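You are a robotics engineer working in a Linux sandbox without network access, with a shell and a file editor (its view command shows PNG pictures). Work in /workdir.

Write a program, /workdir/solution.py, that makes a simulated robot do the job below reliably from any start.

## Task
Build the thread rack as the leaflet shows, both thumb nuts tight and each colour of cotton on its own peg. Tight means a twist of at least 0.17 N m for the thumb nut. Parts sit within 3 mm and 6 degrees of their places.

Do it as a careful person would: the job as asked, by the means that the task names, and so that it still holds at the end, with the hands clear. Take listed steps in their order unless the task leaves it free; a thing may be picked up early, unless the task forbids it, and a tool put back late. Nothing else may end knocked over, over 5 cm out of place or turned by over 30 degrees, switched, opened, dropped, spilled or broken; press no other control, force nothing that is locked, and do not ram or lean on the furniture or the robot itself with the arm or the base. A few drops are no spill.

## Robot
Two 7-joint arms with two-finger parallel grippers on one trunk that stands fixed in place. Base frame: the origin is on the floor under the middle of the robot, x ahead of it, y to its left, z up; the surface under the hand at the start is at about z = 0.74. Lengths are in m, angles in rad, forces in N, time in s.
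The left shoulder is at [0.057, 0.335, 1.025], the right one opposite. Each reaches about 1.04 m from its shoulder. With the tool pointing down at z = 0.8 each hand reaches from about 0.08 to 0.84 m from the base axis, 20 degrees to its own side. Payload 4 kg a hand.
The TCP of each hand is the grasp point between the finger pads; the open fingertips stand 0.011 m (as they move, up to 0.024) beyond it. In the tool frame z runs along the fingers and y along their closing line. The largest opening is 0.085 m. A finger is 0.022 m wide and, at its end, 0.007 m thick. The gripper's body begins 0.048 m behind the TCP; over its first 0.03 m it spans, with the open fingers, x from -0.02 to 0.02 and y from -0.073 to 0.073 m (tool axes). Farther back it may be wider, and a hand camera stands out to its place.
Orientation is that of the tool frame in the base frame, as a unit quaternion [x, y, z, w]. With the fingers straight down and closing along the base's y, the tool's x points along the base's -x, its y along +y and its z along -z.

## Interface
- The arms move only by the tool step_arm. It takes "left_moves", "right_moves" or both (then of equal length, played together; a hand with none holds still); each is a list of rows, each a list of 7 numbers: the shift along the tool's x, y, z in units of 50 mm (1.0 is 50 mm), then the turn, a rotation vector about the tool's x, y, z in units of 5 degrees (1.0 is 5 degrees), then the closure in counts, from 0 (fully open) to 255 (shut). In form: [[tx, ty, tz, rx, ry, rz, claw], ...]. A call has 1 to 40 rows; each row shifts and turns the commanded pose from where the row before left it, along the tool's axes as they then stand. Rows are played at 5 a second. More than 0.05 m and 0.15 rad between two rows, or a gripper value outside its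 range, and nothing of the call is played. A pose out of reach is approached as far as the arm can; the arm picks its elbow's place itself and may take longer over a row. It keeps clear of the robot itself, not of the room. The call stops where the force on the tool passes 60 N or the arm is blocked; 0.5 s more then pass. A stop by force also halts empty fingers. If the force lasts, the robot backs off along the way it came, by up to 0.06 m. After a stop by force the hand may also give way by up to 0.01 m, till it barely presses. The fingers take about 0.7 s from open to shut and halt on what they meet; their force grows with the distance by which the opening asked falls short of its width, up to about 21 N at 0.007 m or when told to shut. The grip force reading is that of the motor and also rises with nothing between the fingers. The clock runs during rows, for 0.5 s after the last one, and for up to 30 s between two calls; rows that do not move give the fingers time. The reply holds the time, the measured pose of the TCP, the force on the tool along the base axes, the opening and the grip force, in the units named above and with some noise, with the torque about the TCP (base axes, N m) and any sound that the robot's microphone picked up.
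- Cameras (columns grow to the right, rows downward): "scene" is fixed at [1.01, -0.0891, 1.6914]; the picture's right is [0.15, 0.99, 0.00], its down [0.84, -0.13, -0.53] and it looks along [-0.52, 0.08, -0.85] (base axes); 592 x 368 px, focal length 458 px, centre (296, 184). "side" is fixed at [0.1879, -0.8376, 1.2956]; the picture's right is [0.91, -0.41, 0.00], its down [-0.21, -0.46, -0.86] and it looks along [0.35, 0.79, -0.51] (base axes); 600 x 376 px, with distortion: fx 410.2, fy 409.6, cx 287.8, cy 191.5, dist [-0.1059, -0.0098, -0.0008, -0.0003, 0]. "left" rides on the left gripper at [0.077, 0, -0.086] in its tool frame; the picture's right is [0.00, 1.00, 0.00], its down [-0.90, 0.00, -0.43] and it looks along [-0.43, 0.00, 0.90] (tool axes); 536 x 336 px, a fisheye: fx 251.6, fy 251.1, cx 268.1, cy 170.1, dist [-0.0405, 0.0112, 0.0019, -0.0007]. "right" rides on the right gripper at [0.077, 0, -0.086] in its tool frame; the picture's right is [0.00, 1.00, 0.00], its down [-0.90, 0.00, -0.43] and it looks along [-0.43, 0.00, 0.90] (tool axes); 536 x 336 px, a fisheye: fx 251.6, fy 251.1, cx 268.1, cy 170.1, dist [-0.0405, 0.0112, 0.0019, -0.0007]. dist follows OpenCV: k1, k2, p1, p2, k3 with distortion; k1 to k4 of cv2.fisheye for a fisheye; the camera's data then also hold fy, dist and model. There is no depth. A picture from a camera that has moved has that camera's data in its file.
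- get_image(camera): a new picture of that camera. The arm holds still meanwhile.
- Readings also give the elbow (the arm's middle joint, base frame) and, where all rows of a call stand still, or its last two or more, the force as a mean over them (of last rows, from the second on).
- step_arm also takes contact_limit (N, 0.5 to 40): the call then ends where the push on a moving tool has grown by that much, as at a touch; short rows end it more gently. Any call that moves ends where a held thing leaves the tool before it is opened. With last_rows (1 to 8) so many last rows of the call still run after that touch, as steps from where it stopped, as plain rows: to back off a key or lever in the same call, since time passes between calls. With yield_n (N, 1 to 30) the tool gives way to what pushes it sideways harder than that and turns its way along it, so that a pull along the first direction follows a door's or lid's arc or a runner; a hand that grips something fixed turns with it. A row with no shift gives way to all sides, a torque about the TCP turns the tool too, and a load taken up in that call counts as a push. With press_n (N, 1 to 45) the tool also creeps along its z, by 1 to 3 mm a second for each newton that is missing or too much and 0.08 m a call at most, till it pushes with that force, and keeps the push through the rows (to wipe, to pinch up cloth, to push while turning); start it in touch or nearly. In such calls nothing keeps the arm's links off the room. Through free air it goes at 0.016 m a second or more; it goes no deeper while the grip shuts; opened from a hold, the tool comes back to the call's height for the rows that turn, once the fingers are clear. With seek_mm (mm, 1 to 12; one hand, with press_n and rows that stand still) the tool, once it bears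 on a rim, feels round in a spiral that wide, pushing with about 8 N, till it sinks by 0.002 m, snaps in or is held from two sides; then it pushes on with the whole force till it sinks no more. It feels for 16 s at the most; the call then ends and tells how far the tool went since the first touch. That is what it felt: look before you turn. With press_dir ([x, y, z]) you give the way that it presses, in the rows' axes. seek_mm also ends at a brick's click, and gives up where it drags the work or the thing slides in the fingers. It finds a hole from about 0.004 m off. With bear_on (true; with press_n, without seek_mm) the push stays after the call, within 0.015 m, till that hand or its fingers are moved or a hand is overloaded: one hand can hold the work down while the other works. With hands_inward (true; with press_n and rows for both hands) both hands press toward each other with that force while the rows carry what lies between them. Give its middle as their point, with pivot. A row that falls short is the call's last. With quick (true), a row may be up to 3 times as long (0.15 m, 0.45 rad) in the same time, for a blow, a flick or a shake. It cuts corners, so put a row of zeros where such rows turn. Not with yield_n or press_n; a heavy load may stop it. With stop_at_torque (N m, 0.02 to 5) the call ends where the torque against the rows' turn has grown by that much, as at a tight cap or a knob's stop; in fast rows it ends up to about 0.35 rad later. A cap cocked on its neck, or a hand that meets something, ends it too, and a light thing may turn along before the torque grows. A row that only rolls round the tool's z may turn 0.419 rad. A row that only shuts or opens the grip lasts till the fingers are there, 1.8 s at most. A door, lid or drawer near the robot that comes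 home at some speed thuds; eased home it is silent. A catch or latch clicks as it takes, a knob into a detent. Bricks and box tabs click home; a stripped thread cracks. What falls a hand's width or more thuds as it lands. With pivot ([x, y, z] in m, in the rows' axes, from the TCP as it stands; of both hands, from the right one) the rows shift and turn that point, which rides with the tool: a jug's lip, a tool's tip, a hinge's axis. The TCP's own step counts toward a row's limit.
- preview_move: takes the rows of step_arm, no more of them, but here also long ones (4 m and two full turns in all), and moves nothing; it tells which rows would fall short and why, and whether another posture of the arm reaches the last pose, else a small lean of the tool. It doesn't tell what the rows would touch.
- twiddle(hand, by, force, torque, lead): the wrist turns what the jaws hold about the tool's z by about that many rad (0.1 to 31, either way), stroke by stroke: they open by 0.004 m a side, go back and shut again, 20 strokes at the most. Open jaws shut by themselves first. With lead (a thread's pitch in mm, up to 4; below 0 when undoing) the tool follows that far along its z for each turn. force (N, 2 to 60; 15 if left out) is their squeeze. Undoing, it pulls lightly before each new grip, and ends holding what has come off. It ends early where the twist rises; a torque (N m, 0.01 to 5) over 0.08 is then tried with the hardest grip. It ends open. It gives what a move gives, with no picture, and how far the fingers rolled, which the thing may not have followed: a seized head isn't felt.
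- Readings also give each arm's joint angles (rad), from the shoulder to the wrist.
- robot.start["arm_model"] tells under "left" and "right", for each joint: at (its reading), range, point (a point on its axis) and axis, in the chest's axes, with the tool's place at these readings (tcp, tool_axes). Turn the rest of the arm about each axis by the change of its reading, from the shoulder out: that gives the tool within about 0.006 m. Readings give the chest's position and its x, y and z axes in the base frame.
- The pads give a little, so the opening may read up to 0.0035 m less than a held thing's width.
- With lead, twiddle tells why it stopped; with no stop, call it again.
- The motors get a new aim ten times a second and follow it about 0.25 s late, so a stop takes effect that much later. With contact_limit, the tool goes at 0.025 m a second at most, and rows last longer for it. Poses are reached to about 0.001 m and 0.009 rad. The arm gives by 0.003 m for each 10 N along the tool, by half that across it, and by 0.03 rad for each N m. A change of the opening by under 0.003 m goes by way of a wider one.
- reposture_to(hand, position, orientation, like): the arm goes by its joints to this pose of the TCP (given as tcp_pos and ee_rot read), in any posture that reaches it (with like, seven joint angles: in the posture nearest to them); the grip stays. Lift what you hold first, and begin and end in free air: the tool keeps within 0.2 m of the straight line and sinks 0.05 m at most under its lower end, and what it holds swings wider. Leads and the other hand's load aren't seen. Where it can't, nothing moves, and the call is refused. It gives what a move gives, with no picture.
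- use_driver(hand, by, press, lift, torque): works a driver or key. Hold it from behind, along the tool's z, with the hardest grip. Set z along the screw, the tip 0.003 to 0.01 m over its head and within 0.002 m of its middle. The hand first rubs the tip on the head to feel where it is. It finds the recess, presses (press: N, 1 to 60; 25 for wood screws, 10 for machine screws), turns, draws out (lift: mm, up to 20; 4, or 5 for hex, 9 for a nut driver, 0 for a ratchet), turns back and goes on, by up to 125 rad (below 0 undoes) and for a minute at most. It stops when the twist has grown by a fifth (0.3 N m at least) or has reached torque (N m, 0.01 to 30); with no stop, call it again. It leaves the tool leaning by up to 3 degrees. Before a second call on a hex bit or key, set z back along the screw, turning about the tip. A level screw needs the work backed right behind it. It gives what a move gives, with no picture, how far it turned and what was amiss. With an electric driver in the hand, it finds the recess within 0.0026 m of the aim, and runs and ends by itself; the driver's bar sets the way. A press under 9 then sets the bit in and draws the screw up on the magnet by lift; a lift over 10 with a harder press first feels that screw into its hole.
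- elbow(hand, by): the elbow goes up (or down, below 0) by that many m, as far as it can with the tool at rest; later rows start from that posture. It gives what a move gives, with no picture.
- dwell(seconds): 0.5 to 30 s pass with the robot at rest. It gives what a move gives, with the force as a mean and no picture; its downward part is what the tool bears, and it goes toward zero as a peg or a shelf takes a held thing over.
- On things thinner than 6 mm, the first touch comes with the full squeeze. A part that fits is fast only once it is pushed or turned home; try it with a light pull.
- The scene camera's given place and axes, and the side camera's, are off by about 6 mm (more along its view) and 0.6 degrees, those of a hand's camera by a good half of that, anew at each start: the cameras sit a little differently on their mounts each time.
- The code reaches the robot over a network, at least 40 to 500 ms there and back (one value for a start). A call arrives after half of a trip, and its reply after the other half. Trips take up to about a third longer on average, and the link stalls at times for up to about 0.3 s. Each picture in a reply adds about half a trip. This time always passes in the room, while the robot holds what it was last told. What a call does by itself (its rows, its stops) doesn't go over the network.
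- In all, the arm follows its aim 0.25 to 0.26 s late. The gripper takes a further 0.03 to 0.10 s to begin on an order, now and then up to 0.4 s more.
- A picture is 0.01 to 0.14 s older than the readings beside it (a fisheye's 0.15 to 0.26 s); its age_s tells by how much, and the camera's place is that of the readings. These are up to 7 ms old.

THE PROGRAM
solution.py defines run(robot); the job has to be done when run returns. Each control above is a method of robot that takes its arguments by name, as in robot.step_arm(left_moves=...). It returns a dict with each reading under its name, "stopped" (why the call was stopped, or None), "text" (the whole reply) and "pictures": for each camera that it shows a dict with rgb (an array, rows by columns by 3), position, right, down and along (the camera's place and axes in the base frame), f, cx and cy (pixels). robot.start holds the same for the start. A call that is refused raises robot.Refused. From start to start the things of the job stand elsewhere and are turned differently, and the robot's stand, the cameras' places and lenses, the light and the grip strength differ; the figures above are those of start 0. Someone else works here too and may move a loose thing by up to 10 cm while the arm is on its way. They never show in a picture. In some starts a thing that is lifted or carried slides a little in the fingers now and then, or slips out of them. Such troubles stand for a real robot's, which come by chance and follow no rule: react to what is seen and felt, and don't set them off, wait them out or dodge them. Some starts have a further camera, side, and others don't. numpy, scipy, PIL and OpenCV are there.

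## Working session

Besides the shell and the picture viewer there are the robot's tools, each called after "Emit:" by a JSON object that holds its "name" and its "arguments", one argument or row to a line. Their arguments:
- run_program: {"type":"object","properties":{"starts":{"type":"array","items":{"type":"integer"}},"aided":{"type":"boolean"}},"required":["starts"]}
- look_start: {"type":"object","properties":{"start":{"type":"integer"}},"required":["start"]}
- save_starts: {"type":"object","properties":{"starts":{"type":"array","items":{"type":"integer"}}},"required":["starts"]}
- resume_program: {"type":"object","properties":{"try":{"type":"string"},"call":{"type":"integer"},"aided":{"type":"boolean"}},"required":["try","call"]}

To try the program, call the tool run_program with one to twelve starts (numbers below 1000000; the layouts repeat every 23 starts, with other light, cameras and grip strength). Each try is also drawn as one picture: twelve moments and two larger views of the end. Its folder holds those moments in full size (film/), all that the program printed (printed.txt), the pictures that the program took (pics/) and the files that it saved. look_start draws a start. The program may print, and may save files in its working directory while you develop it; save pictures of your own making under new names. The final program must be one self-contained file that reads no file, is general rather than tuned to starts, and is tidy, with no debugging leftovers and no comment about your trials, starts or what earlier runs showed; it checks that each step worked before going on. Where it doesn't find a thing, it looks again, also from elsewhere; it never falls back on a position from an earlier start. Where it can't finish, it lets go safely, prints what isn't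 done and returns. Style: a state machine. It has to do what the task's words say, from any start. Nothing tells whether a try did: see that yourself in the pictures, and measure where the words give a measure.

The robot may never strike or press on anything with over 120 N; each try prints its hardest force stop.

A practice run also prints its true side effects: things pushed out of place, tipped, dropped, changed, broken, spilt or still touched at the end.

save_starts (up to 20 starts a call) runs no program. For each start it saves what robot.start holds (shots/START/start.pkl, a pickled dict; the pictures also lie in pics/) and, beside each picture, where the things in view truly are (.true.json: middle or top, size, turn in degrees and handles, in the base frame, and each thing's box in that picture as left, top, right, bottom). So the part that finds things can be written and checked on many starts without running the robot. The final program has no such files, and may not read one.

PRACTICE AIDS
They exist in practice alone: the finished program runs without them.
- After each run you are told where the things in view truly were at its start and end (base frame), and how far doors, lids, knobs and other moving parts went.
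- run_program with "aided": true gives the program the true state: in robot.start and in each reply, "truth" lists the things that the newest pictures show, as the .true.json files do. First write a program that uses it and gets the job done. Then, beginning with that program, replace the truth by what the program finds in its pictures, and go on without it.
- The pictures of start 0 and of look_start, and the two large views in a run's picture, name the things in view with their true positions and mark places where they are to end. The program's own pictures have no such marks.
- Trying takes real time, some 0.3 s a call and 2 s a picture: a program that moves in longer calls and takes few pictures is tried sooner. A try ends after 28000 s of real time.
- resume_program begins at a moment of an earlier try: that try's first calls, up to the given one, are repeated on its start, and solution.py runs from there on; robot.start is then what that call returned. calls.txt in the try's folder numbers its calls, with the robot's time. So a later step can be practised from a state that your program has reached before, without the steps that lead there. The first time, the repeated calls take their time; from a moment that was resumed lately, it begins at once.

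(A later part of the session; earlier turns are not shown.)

```bash
cd /workdir && cat src/30_vision* src/32_search* src/33_colours* src/34_finding*
```

```text
# ---------------------------------------------------------------- pictures

MOUNT = frame_zx((0.077, 0, -0.086), (-0.43, 0, 0.9028), Y)


class Camera:
    """A hand camera; its mount and the colour that it gives to the boards are learnt from its pictures."""

    def __init__(self):
        self.mount, self.board = MOUNT, None


class View:
    """One picture of a hand camera."""

    def __init__(self, picture, camera, opening):
        left, _, right = np.linalg.svd(np.array([picture["right"], picture["down"], picture["along"]]).T)
        self.tool = frame(picture["position"], left @ right) @ inverse(MOUNT)
        self.camera, self.rgb = camera, np.ascontiguousarray(picture["rgb"], np.uint8)
        self.focal = np.array([picture["f"], picture.get("fy", picture["f"])])
        self.centre = np.array([picture["cx"], picture["cy"]])
        self.lens = [*picture["dist"][::-1], 1.0]
        self.fingers, self.load = Solids(finger_solids(opening) + PALM), Solids([])

    @property
    def pose(self):
        return self.tool @ self.camera.mount

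    def project(self, points):
        pose = self.pose
        local = (points - pose[:3, 3]) @ pose[:3, :3]
        radius = np.hypot(local[..., 0], local[..., 1]) + 1e-12
        angle = np.minimum(np.arctan2(radius, local[..., 2]), 1.5)
        scale = angle * np.polyval(self.lens, angle ** 2) / radius
        return local[..., :2] * scale[..., None] * self.focal + self.centre

    def free(self):
        """The pixels inside the lens's circle that the hand and its load leave free."""
        (height, width), stride = self.rgb.shape[:2], 4
        pixels = np.stack(np.meshgrid(np.arange(0, width, stride), np.arange(0, height, stride)), -1) + stride / 2
        plane = ((pixels - self.centre) / self.focal).reshape(-1, 2)
        bent = np.linalg.norm(plane, axis=1)
        angles = np.linspace(0, 1.5, 60)
        angle = np.interp(bent, angles * np.polyval(self.lens, angles ** 2), angles)
        far = apply(self.camera.mount, np.c_[unit(plane) * np.sin(angle)[:, None], np.cos(angle)])
        eye = self.camera.mount[:3, 3]
        free = (bent * self.focal[0] < width / 2 - 8) & ~self.fingers.hide(eye, far, 4 * MM)
        free &= ~self.load.hide(eye, far, 2 * MM)
        return cv2.resize(free.reshape(pixels.shape[:2]).astype(np.uint8), (width, height),
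                          interpolation=cv2.INTER_NEAREST)

    def sample(self, pixels, image=None):
        image = self.rgb if image is None else image
        return cv2.remap(image, pixels.astype(np.float32), None, cv2.INTER_LINEAR)

    def frames(self, pixels, margin=5):
        """Whether the pixels lie inside the picture and the lens's circle."""
        height, width = self.rgb.shape[:2]
        return ((np.linalg.norm(pixels - self.centre, axis=-1) < width / 2 - 4 - margin)
                & (pixels[..., 1] > margin) & (pixels[..., 1] < height - 1 - margin))

    def shows(self, points, hiders=None):
        eye = self.pose[:3, 3]
        local, own_eye = apply(inverse(self.tool), points), self.camera.mount[:3, 3]
        shown = self.frames(self.project(points)) & ~self.fingers.hide(own_eye, local, 1 * MM)
        shown &= ~self.load.hide(own_eye, local, 1.5 * MM)
        return shown if hiders is None else shown & ~hiders.hide(eye, points)


# ---------------------------------------------------------------- fitting a model to edges

PEAKS = 4


class Trace:
    """The edges that one picture shows near the outline of one thing."""

    def __init__(self, view, thing, hiders, reach):
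        self.view, self.thing = view, thing
        pose = view.pose
        eye = pose[:3, 3]
        points, directions = thing.shape.outline(apply(inverse(thing.pose), eye))
        points, directions = apply(thing.pose, points), directions @ thing.pose[:3, :3].T
        sideways = np.cross(unit(points - eye), directions)
        keep = view.shows(points, hiders) & (np.linalg.norm(sideways, axis=1) > 0.3)
        points, directions, sideways = points[keep], directions[keep], unit(sideways[keep])
        self.points, self.count = points, len(points)
        if not self.count:
            return
        self.pixels = view.project(points)
        tangent = unit(view.project(points + 1e-5 * directions) - self.pixels)
        self.normal = tangent[:, ::-1] * [-1, 1]
        rate = np.sum((view.project(points + 1e-5 * sideways) - self.pixels) * self.normal, axis=1) / 1e-5
        self.pull = rate[:, None] * sideways
        self.find_peaks(tangent, reach)

    def by_thing(self, centre):
        """How far each point moves in the picture as the thing shifts, or turns about the centre."""
        return np.c_[self.pull, np.cross(self.points - centre, self.pull)]

    def by_camera(self):
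        pose = self.view.pose
        return -self.by_thing(pose[:3, 3]) @ np.kron(np.eye(2), pose[:3, :3])

    def find_peaks(self, tangent, reach):
        """The strongest steps of colour across each point of the outline, to a part of a pixel."""
        offsets = np.arange(-reach - 2, reach + 2.1, 0.5)
        line = self.pixels[:, None] + offsets[:, None] * self.normal[:, None]
        lanes = [self.view.sample(line + lane * tangent[:, None]).astype(np.float32) for lane in (-1, 0, 1)]
        profile = sum(lanes) / 3
        step = np.linalg.norm(ndimage.gaussian_filter1d(profile, 1.3, axis=1, order=1), axis=2) * 2
        slant = np.linalg.norm(ndimage.gaussian_filter1d(lanes[2] - lanes[0], 1.3, axis=1), axis=2) / 2
        level = ndimage.uniform_filter1d(profile.mean(axis=2), 7, axis=1) + 25
        before, here, after = step[:, 2:-4], step[:, 3:-3], step[:, 4:-2]
        contrast = np.maximum(here - slant[:, 3:-3], 0) / level[:, 3:-3] * ((here > before) & (here >= after))
        exact = offsets[3:-3] + 0.25 * (before - after) / np.minimum(before - 2 * here + after, -1e-6)
        best = np.argsort(-contrast, axis=1)[:, :PEAKS]
        contrast = np.take_along_axis(contrast, best, axis=1)
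        self.offsets = np.clip(np.take_along_axis(exact, best, axis=1), -reach - 2, reach + 2)
        self.strength = contrast ** 2 / (contrast ** 2 + 0.05 ** 2)


def hiders_of(thing, others):
    return Solids([solid for other in others if other is not thing
                   and np.linalg.norm(other.centre - thing.centre) < other.shape.size + thing.shape.size + 0.15
                   for solid in other.solids])


def traces_of(thing, views, others, reach):
    hiders = hiders_of(thing, others)
    traces = [Trace(view, thing, hiders, reach) for view in views]
    return [trace for trace in traces if trace.count >= 5]


def nudge(things, centre, change):
    """Moves things by a small shift and a small turn about the centre."""
    for thing in things:
        thing.pose = frame(centre + change[:3]) @ turn(change[3:]) @ frame(-centre) @ thing.pose


def descend(slopes, traces, prior, so_far, reach):
    """The change that draws the outlines on to the edges, which are weighed ever more sharply; and its score."""
    offsets, strength = np.vstack([trace.offsets for trace in traces]), np.vstack([trace.strength for trace in traces])
    change = np.zeros(slopes.shape[1])
    for blur in np.geomspace(reach / 2, max(reach / 5, 0.55), 10):
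        belief = strength * np.exp(-0.5 * ((offsets - (slopes @ change)[:, None]) / blur) ** 2)
        belief /= (belief.sum(axis=1, keepdims=True) + 0.15) * max(blur, 1.0) ** 2
        change = np.linalg.solve(slopes.T @ (slopes * belief.sum(axis=1, keepdims=True)) + prior,
                                 slopes.T @ np.sum(belief * offsets, axis=1) - prior @ so_far)
    support = strength * np.exp(-0.5 * ((offsets - (slopes @ change)[:, None]) / 0.8) ** 2)
    return change, float(support.max(axis=1).sum() / (len(support) + 10))


def leeway(millimetres, radians, pose=np.eye(4), centre=None):
    """A prior that allows such shifts along, and turns about, the pose's axes; for changes about the centre."""
    lever = np.zeros(3) if centre is None else pose[:3, 3] - centre
    to_own = np.kron(np.eye(2), pose[:3, :3].T) @ np.block([[np.eye(3), np.cross(np.eye(3), lever).T],
                                                            [np.zeros((3, 3)), np.eye(3)]])
    return to_own.T @ np.diag(1 / np.r_[np.array(millimetres) * MM, radians] ** 2) @ to_own


FREE = leeway((10, 10, 10), (0.3, 0.3, 0.3))
LEVEL = leeway((10, 10, 1e-3), (1e-5, 1e-5, 0.3))


def fit(thing, views, others=(), prior=FREE, reaches=(6, 3, 2), riders=()):
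    """Fits the thing's pose, with what rides on it, to the pictures, and scores how well they bear it out."""
    so_far, thing.score, thing.seen = np.zeros(6), 0.0, 0
    for reach in reaches:
        traces = [trace for part in (thing, *riders) for trace in traces_of(part, views, others, reach)]
        if not traces:
            break
        centre = thing.centre
        slopes = np.vstack([trace.by_thing(centre) for trace in traces])
        change, thing.score = descend(slopes, traces, prior, so_far, reach)
        nudge((thing, *riders), centre, change)
        so_far, thing.seen = so_far + change, len(slopes)
    return thing


def adjust(things, views, others=(), reaches=(3, 2, 2)):
    """Fits the things' poses and the cameras' mounts together."""
    cameras = list({id(view.camera): view.camera for view in views}.values())
    size = 6 * (len(things) + len(cameras))
    prior = block_diag(*[LEVEL if thing.shape in (BASE, BOARD) else FREE for thing in things], *[FREE] * len(cameras))
    for reach in reaches:
        traces = [trace for thing in things for trace in traces_of(thing, views, others, reach)]
        slopes = np.zeros((sum(trace.count for trace in traces), size))
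        row = 0
        for trace in traces:
            own, lens = things.index(trace.thing), len(things) + cameras.index(trace.view.camera)
            slopes[row:row + trace.count, 6 * own:6 * own + 6] = trace.by_thing(trace.thing.centre)
            slopes[row:row + trace.count, 6 * lens:6 * lens + 6] = trace.by_camera()
            row += trace.count
        change = descend(slopes, traces, prior, np.zeros(size), reach)[0].reshape(-1, 6)
        for thing, part in zip(things, change):
            nudge([thing], thing.centre, part)
        for camera, part in zip(cameras, change[len(things):]):
            camera.mount = camera.mount @ frame(part[:3]) @ turn(part[3:])


# ---------------------------------------------------------------- searching

LOGARITHM = np.log(np.arange(256) + 25).astype(np.float32)
LAYER, BINS = 4 * MM, 8


class Sweep:
    """The edges of many pictures laid on level planes: they add up only at their true height."""

    def __init__(self, views, area, pitch=2 * MM):
        self.views, self.pitch, self.layers = views, pitch, {}
        self.cells = 8 * np.ceil(area.half[:2] / pitch / 4).astype(int)
        self.origin = area.pose @ frame([*(-self.cells * pitch / 2), -area.pose[2, 3]])

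    def laid(self, view, height):
        """The part of the plane that a view covers: its window, its edges and their weight."""
        eye = apply(inverse(self.origin), view.pose[:3, 3])
        above = eye[2] - height
        first = np.clip(np.floor((eye[:2] - 2 * above) / self.pitch / 8), 0, self.cells // 8).astype(int)
        last = np.clip(np.ceil((eye[:2] + 2 * above) / self.pitch / 8), 0, self.cells // 8).astype(int)
        if above < 0.05 or np.any(last <= first):
            return None
        xs, ys = ((8 * np.arange(first[k] - 1, last[k] + 1) + 3.5) * self.pitch for k in (0, 1))
        points = np.stack([*np.meshgrid(xs, ys, indexing="ij"), np.full((len(xs), len(ys)), height)], axis=-1)
        distance = np.linalg.norm(points - eye, axis=-1)
        coarse = np.dstack([view.project(apply(self.origin, points)), above ** 2 / (distance ** 2 + 0.15 ** 2) ** 2 / 6])
        fine = cv2.resize(coarse.astype(np.float32), None, fx=8, fy=8, interpolation=cv2.INTER_LINEAR)[8:-8, 8:-8]
        pixels = np.ascontiguousarray(fine[..., :2])
        weight = cv2.erode(view.sample(pixels, view.free), np.ones((3, 3), np.uint8)) * fine[..., 2]
        image = cv2.GaussianBlur(cv2.LUT(view.sample(pixels), LOGARITHM), (3, 3), 0.6)
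        dx, dy = cv2.Scharr(image, -1, 0, 1, scale=1 / 32), cv2.Scharr(image, -1, 1, 0, scale=1 / 32)
        ones = np.ones((1, 3), np.float32)
        cosine, sine = cv2.transform(dx * dx - dy * dy, ones), cv2.transform(2 * dx * dy, ones)
        scale = weight / (cv2.magnitude(cosine, sine) + 0.07 ** 2)
        return np.s_[8 * first[0]:8 * last[0], 8 * first[1]:8 * last[1]], cosine * scale, sine * scale, weight

    def layer(self, index):
        """For each direction across an edge, how clearly the plane shows one (-7 to 7)."""
        if index not in self.layers:
            sums = np.zeros((3, *self.cells), np.float32)
            for view in self.views:
                window, *maps = self.laid(view, TABLE + index * LAYER) or (None,)
                for total, part in zip(sums, maps):
                    total[window] += part
            cosine, sine = 7 * sums[:2] / (sums[2] + 0.1)
            self.layers[index] = np.array([np.rint(np.cos(angle) * cosine + np.sin(angle) * sine)
                                           for angle in 2 * np.pi * np.arange(BINS) / BINS], np.int8)
        return self.layers[index]

    def match(self, points, directions):
        """The mean evidence for these edges, for each shift of them that keeps their middle in the area."""
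        cells = np.rint(points[:, :2] / self.pitch).astype(int).tolist()
        layers = np.rint((points[:, 2] - TABLE) / LAYER).astype(int).tolist()
        bins = (np.rint(np.arctan2(directions[:, 0], -directions[:, 1]) / np.pi * BINS).astype(int) % BINS).tolist()
        total, (rows, columns) = np.zeros(self.cells, np.int16), self.cells
        for first in range(0, len(cells), 18):
            part = np.zeros(self.cells, np.int8)
            for (x, y), layer, direction in itertools.islice(zip(cells, layers, bins), first, first + 18):
                if abs(x) < rows and abs(y) < columns:
                    part[max(-x, 0):rows - max(x, 0), max(-y, 0):columns - max(y, 0)] += \
                        self.layer(layer)[direction, max(x, 0):rows + min(x, 0), max(y, 0):columns + min(y, 0)]
            total += part
        return total

    def propose(self, shape, rest, count):
        """The best poses of a shape that lies in this way, whatever its place and heading."""
        rest = shifted(rest, -apply(rest, shape.middle) * [1, 1, 0])
        points, directions = shape.outline(apply(inverse(rest), [1e-3, 2e-3, 50]))
        points, directions = apply(rest, points), directions @ rest[:3, :3].T
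        usable = (np.abs(directions[:, 2]) < 0.9) & (points[:, 2] > TABLE + 3 * MM)
        lengthwise = np.abs(directions[:, 0]) > 0.7
        groups = [np.flatnonzero(usable & kind) for kind in (lengthwise, ~lengthwise)]
        chosen = np.concatenate([np.resize(group[spread_out(points[group] * [1, 1, 0], 36, MM)], 36)
                                 for group in groups if len(group)])
        points, directions = points[chosen], directions[chosen]
        circle = 2 * np.pi / (shape.turns if abs(rest[2, 2]) > 0.999 else 1)
        steps = 1 if circle < 1 else int(np.ceil(circle * shape.size / self.pitch / 1.8))
        best, yaws = np.full(self.cells, -1, np.int16), np.zeros(self.cells, np.float32)
        for yaw in np.arange(steps) * circle / steps:
            axes = turn(yaw * Z)[:3, :3]
            total = self.match(points @ axes.T, directions @ axes.T)
            np.putmask(yaws, total > best, yaw)
            np.maximum(best, total, out=best)
        smooth = cv2.GaussianBlur(best.astype(np.float32), (3, 3), 0.4)
        peaks = np.argwhere((smooth == cv2.dilate(smooth, np.ones((7, 7), np.uint8))) & (best > 0))
        peaks = peaks[np.argsort(-best[tuple(peaks.T)])[:count]]
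        return [Thing(shape, self.origin @ level_frame([*(peak * self.pitch), 0], yaws[tuple(peak)]) @ rest)
                for peak in peaks]


def spread_out(points, count, spacing):
    """Indices of up to so many points that lie well apart."""
    chosen, distance = [], np.full(len(points), np.inf)
    while len(chosen) < count and distance.max() > spacing:
        chosen.append(np.argmax(distance))
        distance = np.minimum(distance, np.linalg.norm(points - points[chosen[-1]], axis=1))
    return np.array(chosen)



# ---------------------------------------------------------------- colours

# Brightness, red against green and blue against green, as logarithms and relative to the boards.
COTTONS = {
    "white": (0.33, 0.07, 0.0), "grey": (-0.15, 0.06, 0.03), "brown": (-0.68, 0.39, -0.24),
    "black": (-1.0, 0.1, 0.0), "green": (-0.6, -0.53, -0.66), "teal": (-0.32, -0.86, 0.05),
    "blue": (-0.52, -0.23, 0.6), "purple": (-0.46, 0.51, 0.68), "red": (-0.67, 1.1, 0.04),
    "orange": (-0.36, 0.68, -0.72), "yellow": (-0.22, 0.24, -1.22), "pink": (0.03, 0.56, 0.21)}
WOOD, BRASS = (-0.1, 0.23, -0.24), (-0.45, 0.3, -0.72)
AROUND = np.array([heading(angle) for angle in np.arange(16) * np.pi / 8])
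COTTON_SURFACE = np.vstack([np.c_[12.6 * MM * AROUND + height * MM * Z, AROUND] for height in (13, 20, 27)])
FLANGE_SURFACE = np.vstack([np.c_[8.5 * MM * AROUND + (20 + 20 * end) * MM * Z, np.tile(end * Z, (16, 1))]
                            for end in (-1, 1)])
NUT_SURFACE = np.vstack([np.c_[7 * MM * AROUND + NUT_HEAD[1] * MM * Z, np.tile(Z, (16, 1))],
                         np.c_[10.5 * MM * AROUND + NUT_HEAD[0] * MM * Z, np.tile(-Z, (16, 1))],
                         np.c_[13 * MM * AROUND + 12 * MM * Z, AROUND]])
BOARD_SURFACE = np.array([[x * MM, y * MM, BOARD_HEIGHT, *Z] for x in range(-140, 141, 20) for y in range(-110, 111, 20)])


def colours_of(thing, surface, view, others):
    """The colours (logarithms) of those surface points that face the camera, as if they all faced up."""
    points, normals = apply(thing.pose, surface[:, :3]), surface[:, 3:] @ thing.pose[:3, :3].T
    facing = np.sum(unit(view.pose[:3, 3] - points) * normals, axis=1) > 0.25
    facing[facing] = view.shows(points[facing], hiders_of(thing, others))
    if not facing.any():
        return np.zeros((0, 3))
    return np.log(view.sample(view.project(points[facing])[None])[0] + 8.0) + 0.55 * (1 - normals[facing, 2:])


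def balance(views, known):
    """Learns what colour each camera gives to the boards."""
    for camera in {view.camera for view in views}:
        camera.board = np.median(np.vstack([colours_of(board, BOARD_SURFACE, view, known) for board in known for view in views
                                            if board.shape is BOARD and view.camera is camera]), axis=0)


def tone(thing, surface, views, others):
    """The tone of a surface, or None where it is not seen."""
    colours = np.vstack([colours_of(thing, surface, view, others) - view.camera.board for view in views])
    if len(colours) < 6:
        return None
    red, green, blue = np.median(colours, axis=0)
    return np.array([(red + green + blue) / 3, red - green, blue - green])


def unlike(one, other):
    return np.linalg.norm((np.array(one) - other) / [0.3, 0.12, 0.12])


def looks_right(thing, views, others):
    """Whether the colours suit a reel or a nut; the larger parts are told by their edges alone."""
    if thing.shape is NUT:
        seen = tone(thing, NUT_SURFACE, views, others)
        return seen is not None and unlike(seen, BRASS) < 2.6
    if thing.shape is REEL:
        flange, cotton = (tone(thing, surface, views, others) for surface in (FLANGE_SURFACE, COTTON_SURFACE))
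        return (flange is None or unlike(flange, WOOD) < 3.5) and (flange is not None or cotton is not None) \
            and (cotton is None or min(unlike(cotton, colour) for colour in COTTONS.values()) < 3.5)
    return True


def name_colours(reels, names, views, others):
    """Gives each reel one of the names, so that they suit best as a whole."""
    tones = [tone(reel, COTTON_SURFACE, views_on(reel.centre, views, 14), others) for reel in reels]
    cost = [[9.0 if seen is None else unlike(seen, COTTONS[name]) ** 2 for name in names] for seen in tones]
    for reel, name in zip(*linear_sum_assignment(np.reshape(cost, (len(reels), len(names))))):
        reels[reel].colour = names[name]


def overlap(one, other, share=0.04):
    """Whether two things would stand in the same place."""
    if np.linalg.norm(one.centre - other.centre) > one.shape.size + other.shape.size:
        return False
    if len(one.shape.core) > len(other.shape.core):
        one, other = other, one
    inside = apply(inverse(other.pose) @ one.pose, one.shape.core)
    return np.mean(other.shape.body.distance(as_balls(inside)) < 0) > share


def behind(thing, other):
    x, _, z = apply(inverse(other.pose), thing.centre)
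    return other.shape is LEAFLET and abs(x) < 0.21 and z < 0


def best_of(candidates, count, known, least):
    """The best candidates that stand clear of one another and of the known things."""
    chosen = []
    for candidate in sorted(candidates, key=lambda thing: -thing.score):
        if len(chosen) < count and candidate.score >= least \
                and not any(overlap(candidate, other) for other in [*known, *chosen]):
            chosen.append(candidate)
    return chosen


def find_layout(views):
    """The leaflet, the base, the boards and the sides in their slots, as far as distant views show them."""
    sweep, found = Sweep(views, box((120, 1150), (-1000, 1000), (0, 1)), 4 * MM), []
    for shape, count in ((LEAFLET, 1), (BASE, 1), (BOARD, 2)):
        candidates = [fit(thing, views, found, LEVEL, (6, 4, 3))
                      for thing in sweep.propose(shape, RESTS[shape][0], 5 * count)]
        found += best_of(candidates, count, found, 0.38)
    if found:
        adjust(found, views, found, (4, 3, 2))
    slots = [board.pose @ end @ level_frame((x * MM, 0, 6 * MM), yaw) for board in found if board.shape is BOARD
             for end in BOARD.symmetries for x in KIT_SLOTS for yaw in (0, np.pi)]
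    return found + best_of([fit(Thing(SIDE, pose), views, found, LEVEL, (4, 3, 2)) for pose in slots], 2, [], 0.3)


def area_round(points, margin):
    """The smallest level rectangle round the points, widened by the margin, with its x the long way."""
    centre, size, degrees = cv2.minAreaRect(np.asarray(points)[:, :2].astype(np.float32, order="C"))
    pose = level_frame([*centre, TABLE + 0.02], np.radians(degrees) + (size[1] > size[0]) * np.pi / 2)
    return Solid(pose, np.array([max(size) / 2 + margin, min(size) / 2 + margin, 0.1]))


def raster(area, spacing):
    """Points that cover the area, row by row to and fro."""
    xs, ys = (np.linspace(-half, half, 2 + int(2 * half / spacing)) for half in area.half[:2])
    return apply(area.pose, [(x, y, 0) for row, x in enumerate(xs) for y in (ys[::-1] if row % 2 else ys)])


def views_on(point, views, count):
    """The views that show the point best."""
    def remoteness(view):
        pixel = view.project(point)
        if not view.frames(pixel, 12) or not view.free[int(pixel[1]), int(pixel[0])]:
            return np.inf
        return np.linalg.norm(view.pose[:3, 3] - point)

    return [view for view in sorted(views, key=remoteness)[:count] if remoteness(view) < np.inf]


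def underside(thing, others):
    """The thing's gap to whatever is nearest, the table included; below 0 where it cuts into something."""
    points = apply(thing.pose, np.vstack([thing.shape.corners, thing.shape.edges[:, :3]]))
    near = Solids([solid for other in others if other is not thing for solid in other.solids])
    return min(points[:, 2].min() - TABLE, near.distance(as_balls(points)).min())


def settle(thing, views, others):
    """Sets the thing squarely on the table, a board or the base, if the pictures bear that out as well."""
    up = thing.pose[2, :3]
    square = np.round(up) if thing.shape.turns < 24 or abs(up[2]) > 0.5 else unit(up * [1, 1, 0])
    if up @ square < np.cos(0.12) or np.linalg.norm(square) > 1.01:
        return thing
    level = Thing(thing.shape, thing.pose)
    nudge([level], level.centre, np.r_[0, 0, 0, np.cross(thing.pose[:3, :3] @ square, Z)])
    heights = TABLE + np.array([*LEVELS, 6] if thing.shape is SIDE else LEVELS) * MM
    lowest = apply(level.pose, thing.shape.corners)[:, 2].min()
    height = heights[np.argmin(np.abs(heights - lowest))]
    if abs(height - lowest) < 2.5 * MM:
        level.pose = thing.shape.resting(level.pose, height)
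        fit(level, views, [other for other in others if other is not thing], LEVEL, (2, 2))
        if level.score > thing.score - 0.04:
            thing.pose, thing.score = level.pose, level.score
    return thing


def hollow(nut, views, others):
    """From 1 where the nut's hole shows dark as it should to -1 where it does not; 0 where it faces away."""
    contrasts = []
    for view in views:
        hole, collar = (colours_of(nut, np.c_[radius * MM * AROUND, np.tile(-Z, (16, 1))], view, others)
                        for radius in (1, 5.5))
        if len(hole) and len(collar):
            contrasts.append(np.median(collar) - np.median(hole))
    return np.clip(np.median(contrasts) / 0.2 - 1, -1, 1) if contrasts else 0.0


def tumbled(nut, views, others):
    """The nut in the attitude that suits the pictures best: its outline alone says little about that."""
    trials = [Thing(NUT, frame(nut.centre) @ attitude @ frame(-NUT.middle))
              for attitude in orientations(np.arange(5) * np.pi / 5, 8, 1)]
    best = max((fit(trial, views, others, reaches=(3, 2)) for trial in [*trials, Thing(NUT, nut.pose)]),
               key=lambda trial: trial.score + 0.2 * hollow(trial, views, others))
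    return settle(fit(best, views, others, reaches=(2, 2)), views, others)


def mark_slots(things):
    """Gives the board in which the sides stand its slots."""
    for board, side in itertools.product(things, repeat=2):
        x, y, _ = apply(inverse(board.pose), side.centre)
        if board.shape is BOARD and side.shape is SIDE and abs(x) < 0.15 and abs(y) < 0.02:
            board.shape, board.pose = SLOTTED, board.pose @ BOARD.symmetries[int(x < 0)]


def find_pins(views, known):
    """The pins on one half of the board that has no slots."""
    return best_of([fit(Thing(PINS, board.pose @ end), views_on(apply(board.pose @ end, PINS.middle), views, 8), known, LEVEL, (2,))
                    for board in known if board.shape is BOARD for end in BOARD.symmetries], 1, [], 0.3)


def round_about(thing):
    """Guesses for a thing that may only have been nudged: as it was, and leaning either way if it is a side."""
    leans = (0, -0.09, 0.09, -0.18, 0.18, -0.27, 0.27) if thing.shape is SIDE else (0,)
    return [Thing(thing.shape, thing.pose @ turn(lean * Y)) for lean in leans]


def find(shape, count, sweep, known, guesses, doubtful):
    """Up to so many things of this shape; the guesses and the likelier ways of lying are tried first."""
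    def proposals(rest):
        fresh = (thing for thing in sweep.propose(shape, rest, 30 + 5 * count)
                 if not any(overlap(thing, other, 0.25) or behind(thing, other) for other in known + sure))
        return itertools.islice(fresh, 4 + count - len(sure))

    candidates, sure = [], []
    for index, rest in enumerate(RESTS[shape]):
        for thing in [*guesses * (index == 0), *proposals(rest)]:
            views = views_on(thing.centre, sweep.views, 6)
            if fit(thing, views, known, reaches=(4, 2)).score < 0.3 or not looks_right(thing, views, known):
                continue
            if shape is not NUT:
                candidates.append(settle(fit(thing, views, known, reaches=(3, 2)), views, known))
            elif not any(overlap(thing, other) for other in candidates):
                candidates.append(tumbled(thing, views, known))
        candidates = [thing for thing in candidates if abs(underside(thing, known)) < 3.5 * MM]
        sure = best_of(candidates, count, known, 0.42 if shape is NUT else 0.52)
        if len(sure) == count:
            break
    return best_of(candidates, count, known, 0.3) if doubtful else sure
```

```bash
cd /workdir && cat src/40_arm* src/50_motion*
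```

```text
# ---------------------------------------------------------------- arms

FULL_OPENING = 0.085
ROW_SHIFT, ROW_TURN = 0.045, 0.14
SHORT = "out of reach"


def claw_for(opening):
    return float(np.clip(255 * (1 - opening / (FULL_OPENING + 0.001)), 0, 255))


class Arm:
    """One arm: its readings, its kinematics and its plain moves."""

    def __init__(self, rig, name):
        self.rig, self.name = rig, name
        self.model = rig.robot.start["arm_model"][name]
        self.chest = np.array(rig.reply["chest position"], float)
        points = np.array(self.model["point"])
        self.shoulder = self.chest + [points[0][0], points[0][1], points[1][2]]
        self.upper = np.linalg.norm(points[3] - points[1])
        self.fore = np.linalg.norm(points[5] - points[3])
        self.tool = np.linalg.norm(np.array(self.model["tcp"]) - points[5])
        self.roll_sign = np.sign(np.dot(self.model["axis"][6], self.model["tool_axes"][2]))
        self.offset, self.skew = np.zeros(3), np.eye(3)
        self.claw = 0.0
        self.aim = self.pose

    def reading(self, key):
        return np.array(self.rig.reply[f"{self.name}_{key}"], float)

    @property
    def pose(self):
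        """The tool's pose: its reading, less the error that the last picture's data showed."""
        axes = Rotation.from_quat(self.reading("ee_rot")).as_matrix()
        return frame(self.reading("tcp_pos") + self.offset, self.skew @ axes)

    @property
    def opening(self):
        return float(self.reading("opening"))

    @property
    def force(self):
        steady = f"{self.name}_mean force" in self.rig.reply
        return self.reading("mean force" if steady else "force")

    def adopt(self, pose):
        """Takes the tool's pose from a picture, which gives it more exactly than the reading."""
        before = self.pose
        self.offset = pose[:3, 3] - self.reading("tcp_pos")
        self.skew = pose[:3, :3] @ Rotation.from_quat(self.reading("ee_rot")).as_matrix().T
        self.aim = self.aim @ inverse(before) @ pose

    # kinematics

    def posture(self, poses):
        """For poses (n, 4, 4), with the elbow up: spare reach, wrist bend, last joint, elbow, wrist."""
        tool_x, tool_z = poses[:, :3, 0], poses[:, :3, 2]
        wrist = poses[:, :3, 3] - self.tool * tool_z
        length = np.linalg.norm(wrist - self.shoulder, axis=1)
        out = unit(wrist - self.shoulder)
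        hinge = unit(np.cross(Z, out))
        used = np.minimum(length, self.upper + self.fore - 1e-6)
        along = (self.upper ** 2 - self.fore ** 2 + used ** 2) / (2 * used)
        rise = np.sqrt(np.maximum(self.upper ** 2 - along ** 2, 0))
        elbow = self.shoulder + along[:, None] * out + rise[:, None] * np.cross(out, hinge)
        forearm = unit(wrist - elbow)
        bend = np.arccos(np.clip(np.sum(forearm * tool_z, axis=1), -1, 1))
        pin = unit(np.cross(forearm, tool_z))
        pin *= np.where(np.sum(pin * hinge, axis=1) < -0.5, -1, 1)[:, None]
        zero = np.cross(tool_z, pin)
        roll = np.arctan2(np.sum(np.cross(zero, tool_x) * tool_z, axis=1), np.sum(zero * tool_x, axis=1))
        spare = np.minimum(self.upper + self.fore - length, length - 0.27)
        return spare, bend, roll, elbow, wrist

    @property
    def is_twisted(self):
        """Whether the arm has got into another posture than the one that its moves are planned for."""
        _, bend, roll, _, _ = self.posture(self.pose[None])
        return bend[0] > 0.3 and abs(self.roll_sign * self.reading("joint angles")[6] - roll[0]) > 1.2

    def forward(self, joints):
        pose = np.eye(4)
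        for angle, at, point, axis in zip(joints, self.model["at"], self.model["point"], self.model["axis"]):
            pose = pose @ frame(point) @ turn(unit(axis) * (angle - at)) @ frame(-np.array(point))
        return frame(self.chest) @ pose @ frame(self.model["tcp"], np.array(self.model["tool_axes"]).T)

    def elbow_up_joints(self, pose):
        _, bend, roll, _, wrist = self.posture(pose[None])
        out = wrist[0] - self.shoulder
        swing = np.arctan2(out[1], out[0]) * np.sign(self.model["axis"][0][2])

        def miss(joints):
            error = inverse(pose) @ self.forward(joints)
            return np.r_[error[:3, 3], 0.3 * rotation_vector(error), joints[2]]

        return least_squares(miss, [swing, 0.5, 0, 1.3, 0, bend[0], self.roll_sign * roll[0]]).x

    def strain(self, poses):
        """What the poses cost the arm; infinite where it cannot take them."""
        spare, bend, roll, _, _ = self.posture(poses)
        cost = (2 * np.exp(-np.abs(spare) / 0.02) + 4 * np.exp(-np.abs(spare) / 0.004) + np.exp((bend - 2.0) / 0.12)
                + 1.5 * np.exp(-bend / 0.2) + np.exp((np.abs(roll) - 2.7) / 0.3))
        return np.where((spare > 1.5 * MM) & (bend < 1.99) & (np.abs(roll) < 2.8), cost, np.inf)

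    def polar(self, pose):
        """The wrist's bearing, distance and height from the shoulder, the tool's z as seen that way, and its roll."""
        out = pose[:3, 3] - self.tool * pose[:3, 2] - self.shoulder
        bearing = np.arctan2(out[1], out[0])
        seen = turn(-bearing * Z) @ pose
        roll = yaw_of(inverse(frame_zx(0 * Z, seen[:3, 2], np.cross(seen[:3, 2], Y))) @ seen)
        return np.array([bearing, np.hypot(out[0], out[1]), out[2], *seen[:3, 2], roll])

    def from_polar(self, polar):
        bearing, distance, height, *tool_z, roll = polar
        seen = frame_zx([distance, 0, height] + self.tool * unit(tool_z), tool_z, np.cross(tool_z, Y))
        return level_frame(self.shoulder, bearing) @ seen @ turn(roll * Z)

    def sweep(self, start, goal, spacing=0.025):
        """Poses on the way round the shoulder to the goal, rolling the way that the last joint allows."""
        first, last = self.polar(start), self.polar(goal)
        for polar, pose in ((first, start), (last, goal)):
            roll = self.posture(pose[None])[2][0]
            polar[6] = roll + wrapped(polar[6] - roll) if abs(polar[6]) > 1.8 and abs(roll) > 1.8 else polar[6]
        if abs(first[6]) > 2.0 and gap(start, self.pose)[1] < 0.5:
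            joint = self.roll_sign * self.reading("joint angles")[6]
            first[6] = joint + wrapped(first[6] - joint)
        change = np.abs(last - first)
        length = max(gap(start, goal)[0], 0.17 * (change[6] + change[0]), 0.2 * np.linalg.norm(change[3:6]))
        return np.array([self.from_polar(first + share * (last - first))
                         for share in np.linspace(0, 1, 2 + int(length / spacing))])

    def raised(self, poses, lift):
        """The poses lifted, and moved in or out where that would take them out of reach."""
        out = poses[:, :3, 3] - self.tool * poses[:, :3, 2] - self.shoulder
        length, distance = np.linalg.norm(out, axis=1), np.hypot(out[:, 0], out[:, 1])
        least, most = (np.sqrt(np.maximum(limit ** 2 - (out[:, 2] + lift) ** 2, 0.01))
                       for limit in (np.minimum(length, 0.3), np.maximum(length, self.upper + self.fore - 0.015)))
        poses = poses.copy()
        poses[:, :2, 3] += out[:, :2] * (np.clip(distance, least, most) / distance - 1)[:, None]
        poses[:, 2, 3] += lift
        return poses

    # moves

    def rows(self, poses, step, turning):
        """Rows that pass along the poses at an even pace; step is a row's length, for all poses or for each."""
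        poses = [self.aim, *poses]
        legs = np.array([gap(a, b) for a, b in zip(poses, poses[1:])])
        clock = np.r_[0, np.cumsum(np.maximum(legs[:, 0] / step, legs[:, 1] / turning) + 1e-6)]
        rows, at = [], self.aim
        for place in np.interp(np.linspace(0, clock[-1], 2 + int(clock[-1]))[1:], clock, np.arange(len(poses))):
            leg = min(int(place), len(legs) - 1)
            following = between(poses[leg], poses[leg + 1], place - leg)
            change = inverse(at) @ following
            rows.append([*(change[:3, 3] / 0.05).tolist(),
                         *(np.degrees(rotation_vector(change)) / 5).tolist(), self.claw])
            at = following
        return rows

    def still(self, count):
        return [[0.0] * 6 + [self.claw] for _ in range(count)]

    def play(self, rows, **options):
        """Plays rows; returns why the arm was stopped, or None."""
        for first in range(0, len(rows), 40):
            reply = self.rig.call("step_arm", **{f"{self.name}_moves": rows[first:first + 40]}, **options)
            if reply["stopped"] or SHORT in reply["text"]:
                return reply["stopped"] or SHORT
        return None

    def follow(self, poses, step=ROW_SHIFT, rest=1, wait=0, turning=ROW_TURN, **options):
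        """Moves through the poses, between so many still rows; returns why the arm was stopped, or None."""
        stopped = self.play(self.still(wait) + self.rows(poses, step, turning) + self.still(rest), **options)
        if not stopped and self.is_at(poses[-1]):
            self.aim = between(poses[-1], self.pose, 0.25)
        else:
            self.aim = poses[-1] if not stopped and self.is_pressing else self.pose
        return stopped

    @property
    def is_pressing(self):
        return np.linalg.norm(self.force) > 6

    def is_at(self, pose, distance=6 * MM, angle=0.04):
        return bool(np.all(np.array(gap(self.pose, pose)) < [distance, angle]))

    def set_opening(self, opening):
        self.claw = claw_for(opening)
        self.play(self.still(1))

    def shut(self):
        self.claw = 255.0
        self.play(self.still(1))

    def special(self, control, **arguments):
        """A control that leaves the tool at a pose of its own choosing."""
        reply = self.rig.call(control, hand=self.name, **arguments)
        self.aim = self.pose
        return reply

    def reposture(self, pose):
        """Goes by the joints to the pose, with the elbow up."""
        self.special("reposture_to", position=(pose[:3, 3] - self.offset).tolist(),
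                     orientation=Rotation.from_matrix(pose[:3, :3]).as_quat().tolist(),
                     like=self.elbow_up_joints(pose).tolist())


# ---------------------------------------------------------------- moving among things

LIFTS = np.arange(14) * 0.025
ROOM = 0.04
GAZES = orientations((0, 0.3, 0.6, 0.9, 1.2), 12, 12)


def cheapest_levels(toll):
    """For each station the level of the cheapest way that climbs at the first and comes down at the last."""
    total, choices = np.cumsum(toll[0]), []
    for station in toll[1:]:
        options = np.array([np.r_[np.inf, total[:-1]] + 0.4, total, np.r_[total[1:], np.inf] + 0.4])
        choices.append(options.argmin(axis=0) - 1)
        total = options.min(axis=0) + station
    levels = [np.argmin(total + np.cumsum(toll[-1]) - toll[-1])]
    for choice in choices[::-1]:
        levels.append(levels[-1] + choice[levels[-1]])
    return levels[::-1]


class Load:
    """A thing between the fingers; its hold is its pose in the tool's axes."""

    # How far the hold may be off: across the pads, along their closing line, and upward.
    FIRM = (1.0, 0.6, 0.06), (0.008, 0.002, 0.008)
    SLID = (1.0, 0.6, 8), (0.008, 0.002, 0.008)
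    SWUNG = (0.5, 0.6, 6), (0.015, 0.2, 0.015)

    def __init__(self, thing, jaws, hold, upward):
        self.thing, self.jaws, self.hold, self.anchor = thing, jaws, hold, hold
        self.origin, self.upward, self.best = thing.pose, upward, 0.55

    @property
    def grips(self):
        return Grips(inverse(self.hold)[None], self.jaws[None], np.zeros(1))

    def below(self, tool):
        """Where the thing would be if it had fallen from the tool at this pose, as high as it was taken from."""
        pose = tool @ self.hold
        if np.linalg.norm((pose - self.origin)[:2, 3]) < 0.02:
            return Thing(self.thing.shape, self.origin)
        return Thing(self.thing.shape, shifted(pose, (self.origin - pose)[2, 3] * Z))

    def fitted(self, view, others, hold, upward, freedom, reaches):
        trial = Thing(self.thing.shape, view.tool @ hold)
        axes = frame_zx(0 * Z, upward * [1, 0, 1], np.cross(Y, upward))
        return fit(trial, [view], others, leeway(*freedom, view.tool @ axes, trial.centre), reaches)

    def slid(self, view, others, firm):
        """The thing as the picture shows it if it has plainly slid down or, being long, swung; else None."""
        shape, upward = self.thing.shape, view.tool[2, :3]
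        long, down = shape.size > 0.05, -unit(upward * [1, 0, 1])
        slides = [(0, 0)] * long
        if firm.score < 0.8 * self.best and shape is not NUT:
            slides = itertools.product(np.arange(-4, 25, 4) * MM, (0, -0.15, 0.15) if long else (0,))
        trials = [self.fitted(view, others, frame(drop * down) @ turn(pitch * Y) @ self.anchor, upward,
                              self.SWUNG if long else self.SLID, (6, 3, 2)) for drop, pitch in slides]
        best = max((trial for trial in trials if long or gap(trial.pose, firm.pose)[0] > 4 * MM),
                   key=lambda trial: trial.score, default=firm)
        note("hold", self.thing, "firm", firm.score, firm.seen, deviation(view.tool @ self.anchor, firm.pose, view.tool, shape), "SLID" if best.score > max(firm.score + (0.05 if long else 0.1), 0.3) else "loose", best.score, best.seen, deviation(view.tool @ self.anchor, best.pose, view.tool, shape))  # DBG
        return best if best.score > max(firm.score + (0.05 if long else 0.1), 0.3) else None

    def measure(self, view, others):
        """Brings the hold up to date by a picture."""
        firm = self.fitted(view, others, self.anchor, self.upward, self.FIRM, (4, 2))
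        slid = self.slid(view, others, firm)
        if slid:
            self.anchor = inverse(view.tool) @ slid.pose
        if slid or firm.score > 0.6 * self.best:
            seen = slid or firm
            self.hold, self.best = inverse(view.tool) @ seen.pose, max(self.best, seen.score)
        self.thing.pose = view.tool @ self.hold
        view.load = Solids([solid.moved(self.hold) for solid in self.thing.shape.solids])


class Hand(Arm):
    """An arm with its camera and its load, which keeps clear of what has been found."""

    def __init__(self, rig, name):
        super().__init__(rig, name)
        self.camera = Camera()
        self.load = None

    @property
    def other(self):
        return next(hand for hand in self.rig.hands if hand is not self)

    def look(self):
        view = View(self.rig.picture(self.name), self.camera, self.opening)
        self.adopt(view.tool)
        if self.load:
            self.load.measure(view, self.rig.things)
        return view

    def obstacles(self, *without):
        columns = [rod(*hand.shoulder[:2] / MM, (600, 1100), 130) for hand in self.rig.hands]
        return Solids([solid for thing in self.rig.things if thing not in without for solid in thing.solids] + columns)

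    def body(self, opening, hold=None, shape=None):
        """Balls, in the tool's axes, for the hand and what it holds."""
        balls = hand_balls(int(round(np.clip(opening, 0, FULL_OPENING) / MM)))
        if hold is None:
            return balls
        return np.vstack([balls, np.c_[apply(hold, shape.balls[:, :3]), shape.balls[:, 3]]])

    def own_body(self):
        if self.load:
            return self.body(self.opening, self.load.hold, self.load.thing.shape)
        return self.body(max(self.opening, (1 - self.claw / 255) * FULL_OPENING))

    def clearance(self, poses, body, obstacles):
        """For each pose the least gap to an obstacle, and the height of the lowest point over the floor."""
        _, _, _, elbow, wrist = self.posture(poses)
        forearm = wrist[:, None] + np.linspace(0, 1, 5)[:, None] * (elbow - wrist)[:, None]
        centres = np.concatenate([body[:, :3] @ poses[:, :3, :3].transpose(0, 2, 1) + poses[:, None, :3, 3], forearm], 1)
        radii = np.broadcast_to(np.r_[body[:, 3], [0.06] * 5], centres.shape[:2])
        gaps = obstacles.distance(np.c_[centres.reshape(-1, 3), radii.ravel()], ROOM).reshape(radii.shape)
        return gaps.min(axis=1), (centres[..., 2] - radii).min(axis=1) - self.rig.floor

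    def route(self, goal):
        """The lowest roomy way to the goal, and the clearance along it."""
        sweep = self.sweep(self.aim, goal)
        poses = np.stack([self.raised(sweep, lift) for lift in LIFTS], axis=1)
        gaps, height = self.clearance(poses.reshape(-1, 4, 4), self.own_body(), self.obstacles())
        gaps = np.minimum(gaps, height)
        toll = (1 + 40 * (1 - gaps / ROOM) ** 4 + 1000 * (gaps < 0) + 4 * np.clip(1 - height / 0.08, 0, 1)
                + 100 * np.isinf(self.strain(poses.reshape(-1, 4, 4)))).reshape(poses.shape[:2])
        levels = cheapest_levels(toll)
        cells = ([(0, level) for level in range(levels[0])] + list(enumerate(levels))
                 + [(len(sweep) - 1, level) for level in range(levels[-1])[::-1]])
        stations, levels = np.array(cells).T
        gaps = gaps.reshape(toll.shape)[stations, levels]
        if gaps.min() < min(gaps[0], gaps[-1], 0) - 2 * MM:
            raise Blocked(f"there is no free way for the {self.name} hand")
        return poses[stations, levels], gaps

    def travel(self, poses, gaps):
        """Passes along poses, slowly where there is little room or the wrist is nearly straight; True if it arrives."""
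        pace = np.clip(ndimage.minimum_filter1d(self.posture(poses)[1], 3) / 0.6, 0.5, 1)
        stopped = self.follow(poses, pace * np.clip(1.2 * gaps, 0.012, ROW_SHIFT), turning=pace * ROW_TURN)
        if stopped not in (None, SHORT) or self.is_pressing:
            self.follow(self.raised(self.pose[None], 0.03), 0.012)
            raise Trouble(f"the {self.name} hand met something on its way")
        return self.is_at(poses[-1])

    def go(self, goal):
        """Goes over and round things to a pose in free air; it makes sure of its place before it comes near them."""
        for remedy in (self.straighten, self.start_afresh, self.straighten, None):
            poses, gaps = self.route(goal)
            stage = 1 + max(np.flatnonzero(gaps > 0.85 * ROOM), default=0)
            legs = (slice(1, stage), slice(stage, None)) if 4 < stage < len(poses) else (slice(1, None),)
            gaps = ndimage.minimum_filter1d(gaps, 3)
            if all(self.travel(poses[leg], gaps[leg]) for leg in legs):
                return
            note("not there", self.name, deviation(goal, self.pose), self.reading("joint angles"))  # DBG
            if remedy:
                remedy()
        raise Blocked(f"the {self.name} hand did not reach its goal")

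    def start_afresh(self):
        """Rises clear of everything and takes the usual posture, out to the side."""
        berth = shifted(self.berth, 0.1 * bool(self.load) * Z)
        note("afresh", self.name, self.reading("joint angles"))  # DBG
        self.follow(self.raised(self.aim[None], max(berth[2, 3] - self.aim[2, 3], MM)), 0.03)
        if self.pose[2, 3] > berth[2, 3] - 0.12:
            self.reposture(berth)

    def straighten(self):
        """Brings the elbow back up where it has drifted aside."""
        if self.posture(self.pose[None])[3][0, 2] - self.reading("elbow")[2] > 0.015:
            self.special("elbow", by=0.2)

    def stance(self, bearing, distance, height, pitch=0.0):
        """A pose by the tool's bearing and distance from the shoulder, with the camera on the far side."""
        out = heading(bearing)
        position = self.shoulder * [1, 1, 0] + distance * out + height * Z
        return frame_zx(position, np.sin(pitch) * out - np.cos(pitch) * Z, out + Z)

    @property
    def berth(self):
        """The pose out to the side in which the arm leaves the table to the other one."""
        return self.stance(1.35 * np.sign(self.shoulder[1]), 0.36, 1.15)

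    @property
    def is_parked(self):
        return self.is_at(self.berth, 0.02, 0.1)

    def park(self):
        if not self.is_parked:
            self.go(self.berth)

    def effort(self, poses):
        """About how many seconds it takes to get to each pose."""
        roll = np.abs(self.posture(poses)[2] - self.posture(self.aim[None])[2])
        lean = np.linalg.norm(poses[:, :3, 2] - self.aim[:3, 2], axis=1)
        return np.maximum(np.linalg.norm(poses[:, :3, 3] - self.aim[:3, 3], axis=1) / 0.2, np.hypot(roll, lean) / 0.7)

    def viewpoints(self, point, distance, flattest=1.0):
        """Poses that aim the camera at the point from this distance, and what they cost the arm."""
        cameras = GAZES @ self.camera.mount
        poses = GAZES.copy()
        poses[:, :3, 3] = point - distance * cameras[:, :3, 2] - cameras[:, :3, 3]
        slant = np.arccos(-cameras[:, 2, 2])
        cost = self.strain(poses)
        usable = (slant <= flattest) & (cost < 1.5)
        return poses[usable], cost[usable]

    def first_free(self, poses, cost, margin=0.025):
        """The cheapest of the poses at which the hand has room, or None."""
        order, body, obstacles = np.argsort(cost), self.own_body(), self.obstacles()
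        for first in range(0, len(order), 40):
            batch = poses[order[first:first + 40]]
            gaps, height = self.clearance(batch, body, obstacles)
            free = np.flatnonzero((gaps >= margin) & (height > 0.06))
            if len(free):
                return batch[free[0]]
        return None

    def outlook(self, point, distance, earlier=(), **slants):
        """A free pose that shows the point: near at hand, from above, and unlike the earlier ones."""
        for farther in (1, 1.2, 1.5, 2):
            poses, cost = self.viewpoints(point, farther * distance, **slants)
            gaze = poses[:, :3, :3] @ self.camera.mount[:3, 2]
            cost = cost + 0.12 * self.effort(poses) + 2 * (1 + gaze[:, 2])
            for pose in earlier:
                cost += 3 * np.exp(-np.linalg.norm(gaze - pose[:3, :3] @ self.camera.mount[:3, 2], axis=1) / 0.4)
                cost += np.exp(-np.linalg.norm(poses[:, :3, 0] - pose[:3, 0], axis=1) / 0.8)
            pose = self.first_free(poses, cost)
            if pose is not None:
                return pose
        return None

    def handicap(self, point):
        """How awkward it is for this hand to look at the point."""
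        poses, cost = self.viewpoints(point, 0.32)
        return np.min(cost + 2 * (1 + poses[:, 2, :3] @ self.camera.mount[:3, 2]), initial=9) \
            + 0.3 * np.linalg.norm(point - self.shoulder)


class Rig:
    """The robot with its newest readings, and the things that have been found."""

    def __init__(self, robot):
        self.robot, self.reply, self.things = robot, robot.start, []
        self.floor, self.area, self.ground = TABLE, None, None
        self.attempt, self.shunned = [], []
        self.hands = [Hand(self, name) for name in ("left", "right")]

    def call(self, control, **arguments):
        try:
            self.reply = getattr(self.robot, control)(**arguments)
        except self.robot.Refused as refusal:
            raise Trouble(f"{control} was refused: {refusal}") from None
        return self.reply

    def picture(self, camera):
        return self.robot.get_image(camera=camera)["pictures"][camera]

    def all(self, *shapes):
        return [thing for thing in self.things if thing.shape in shapes]

    def on_table(self, points):
        """Whether the points lie where the table is known to be: among the things that stood on it."""
        return self.ground.find_simplex(points[:, :2]) >= 0
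```

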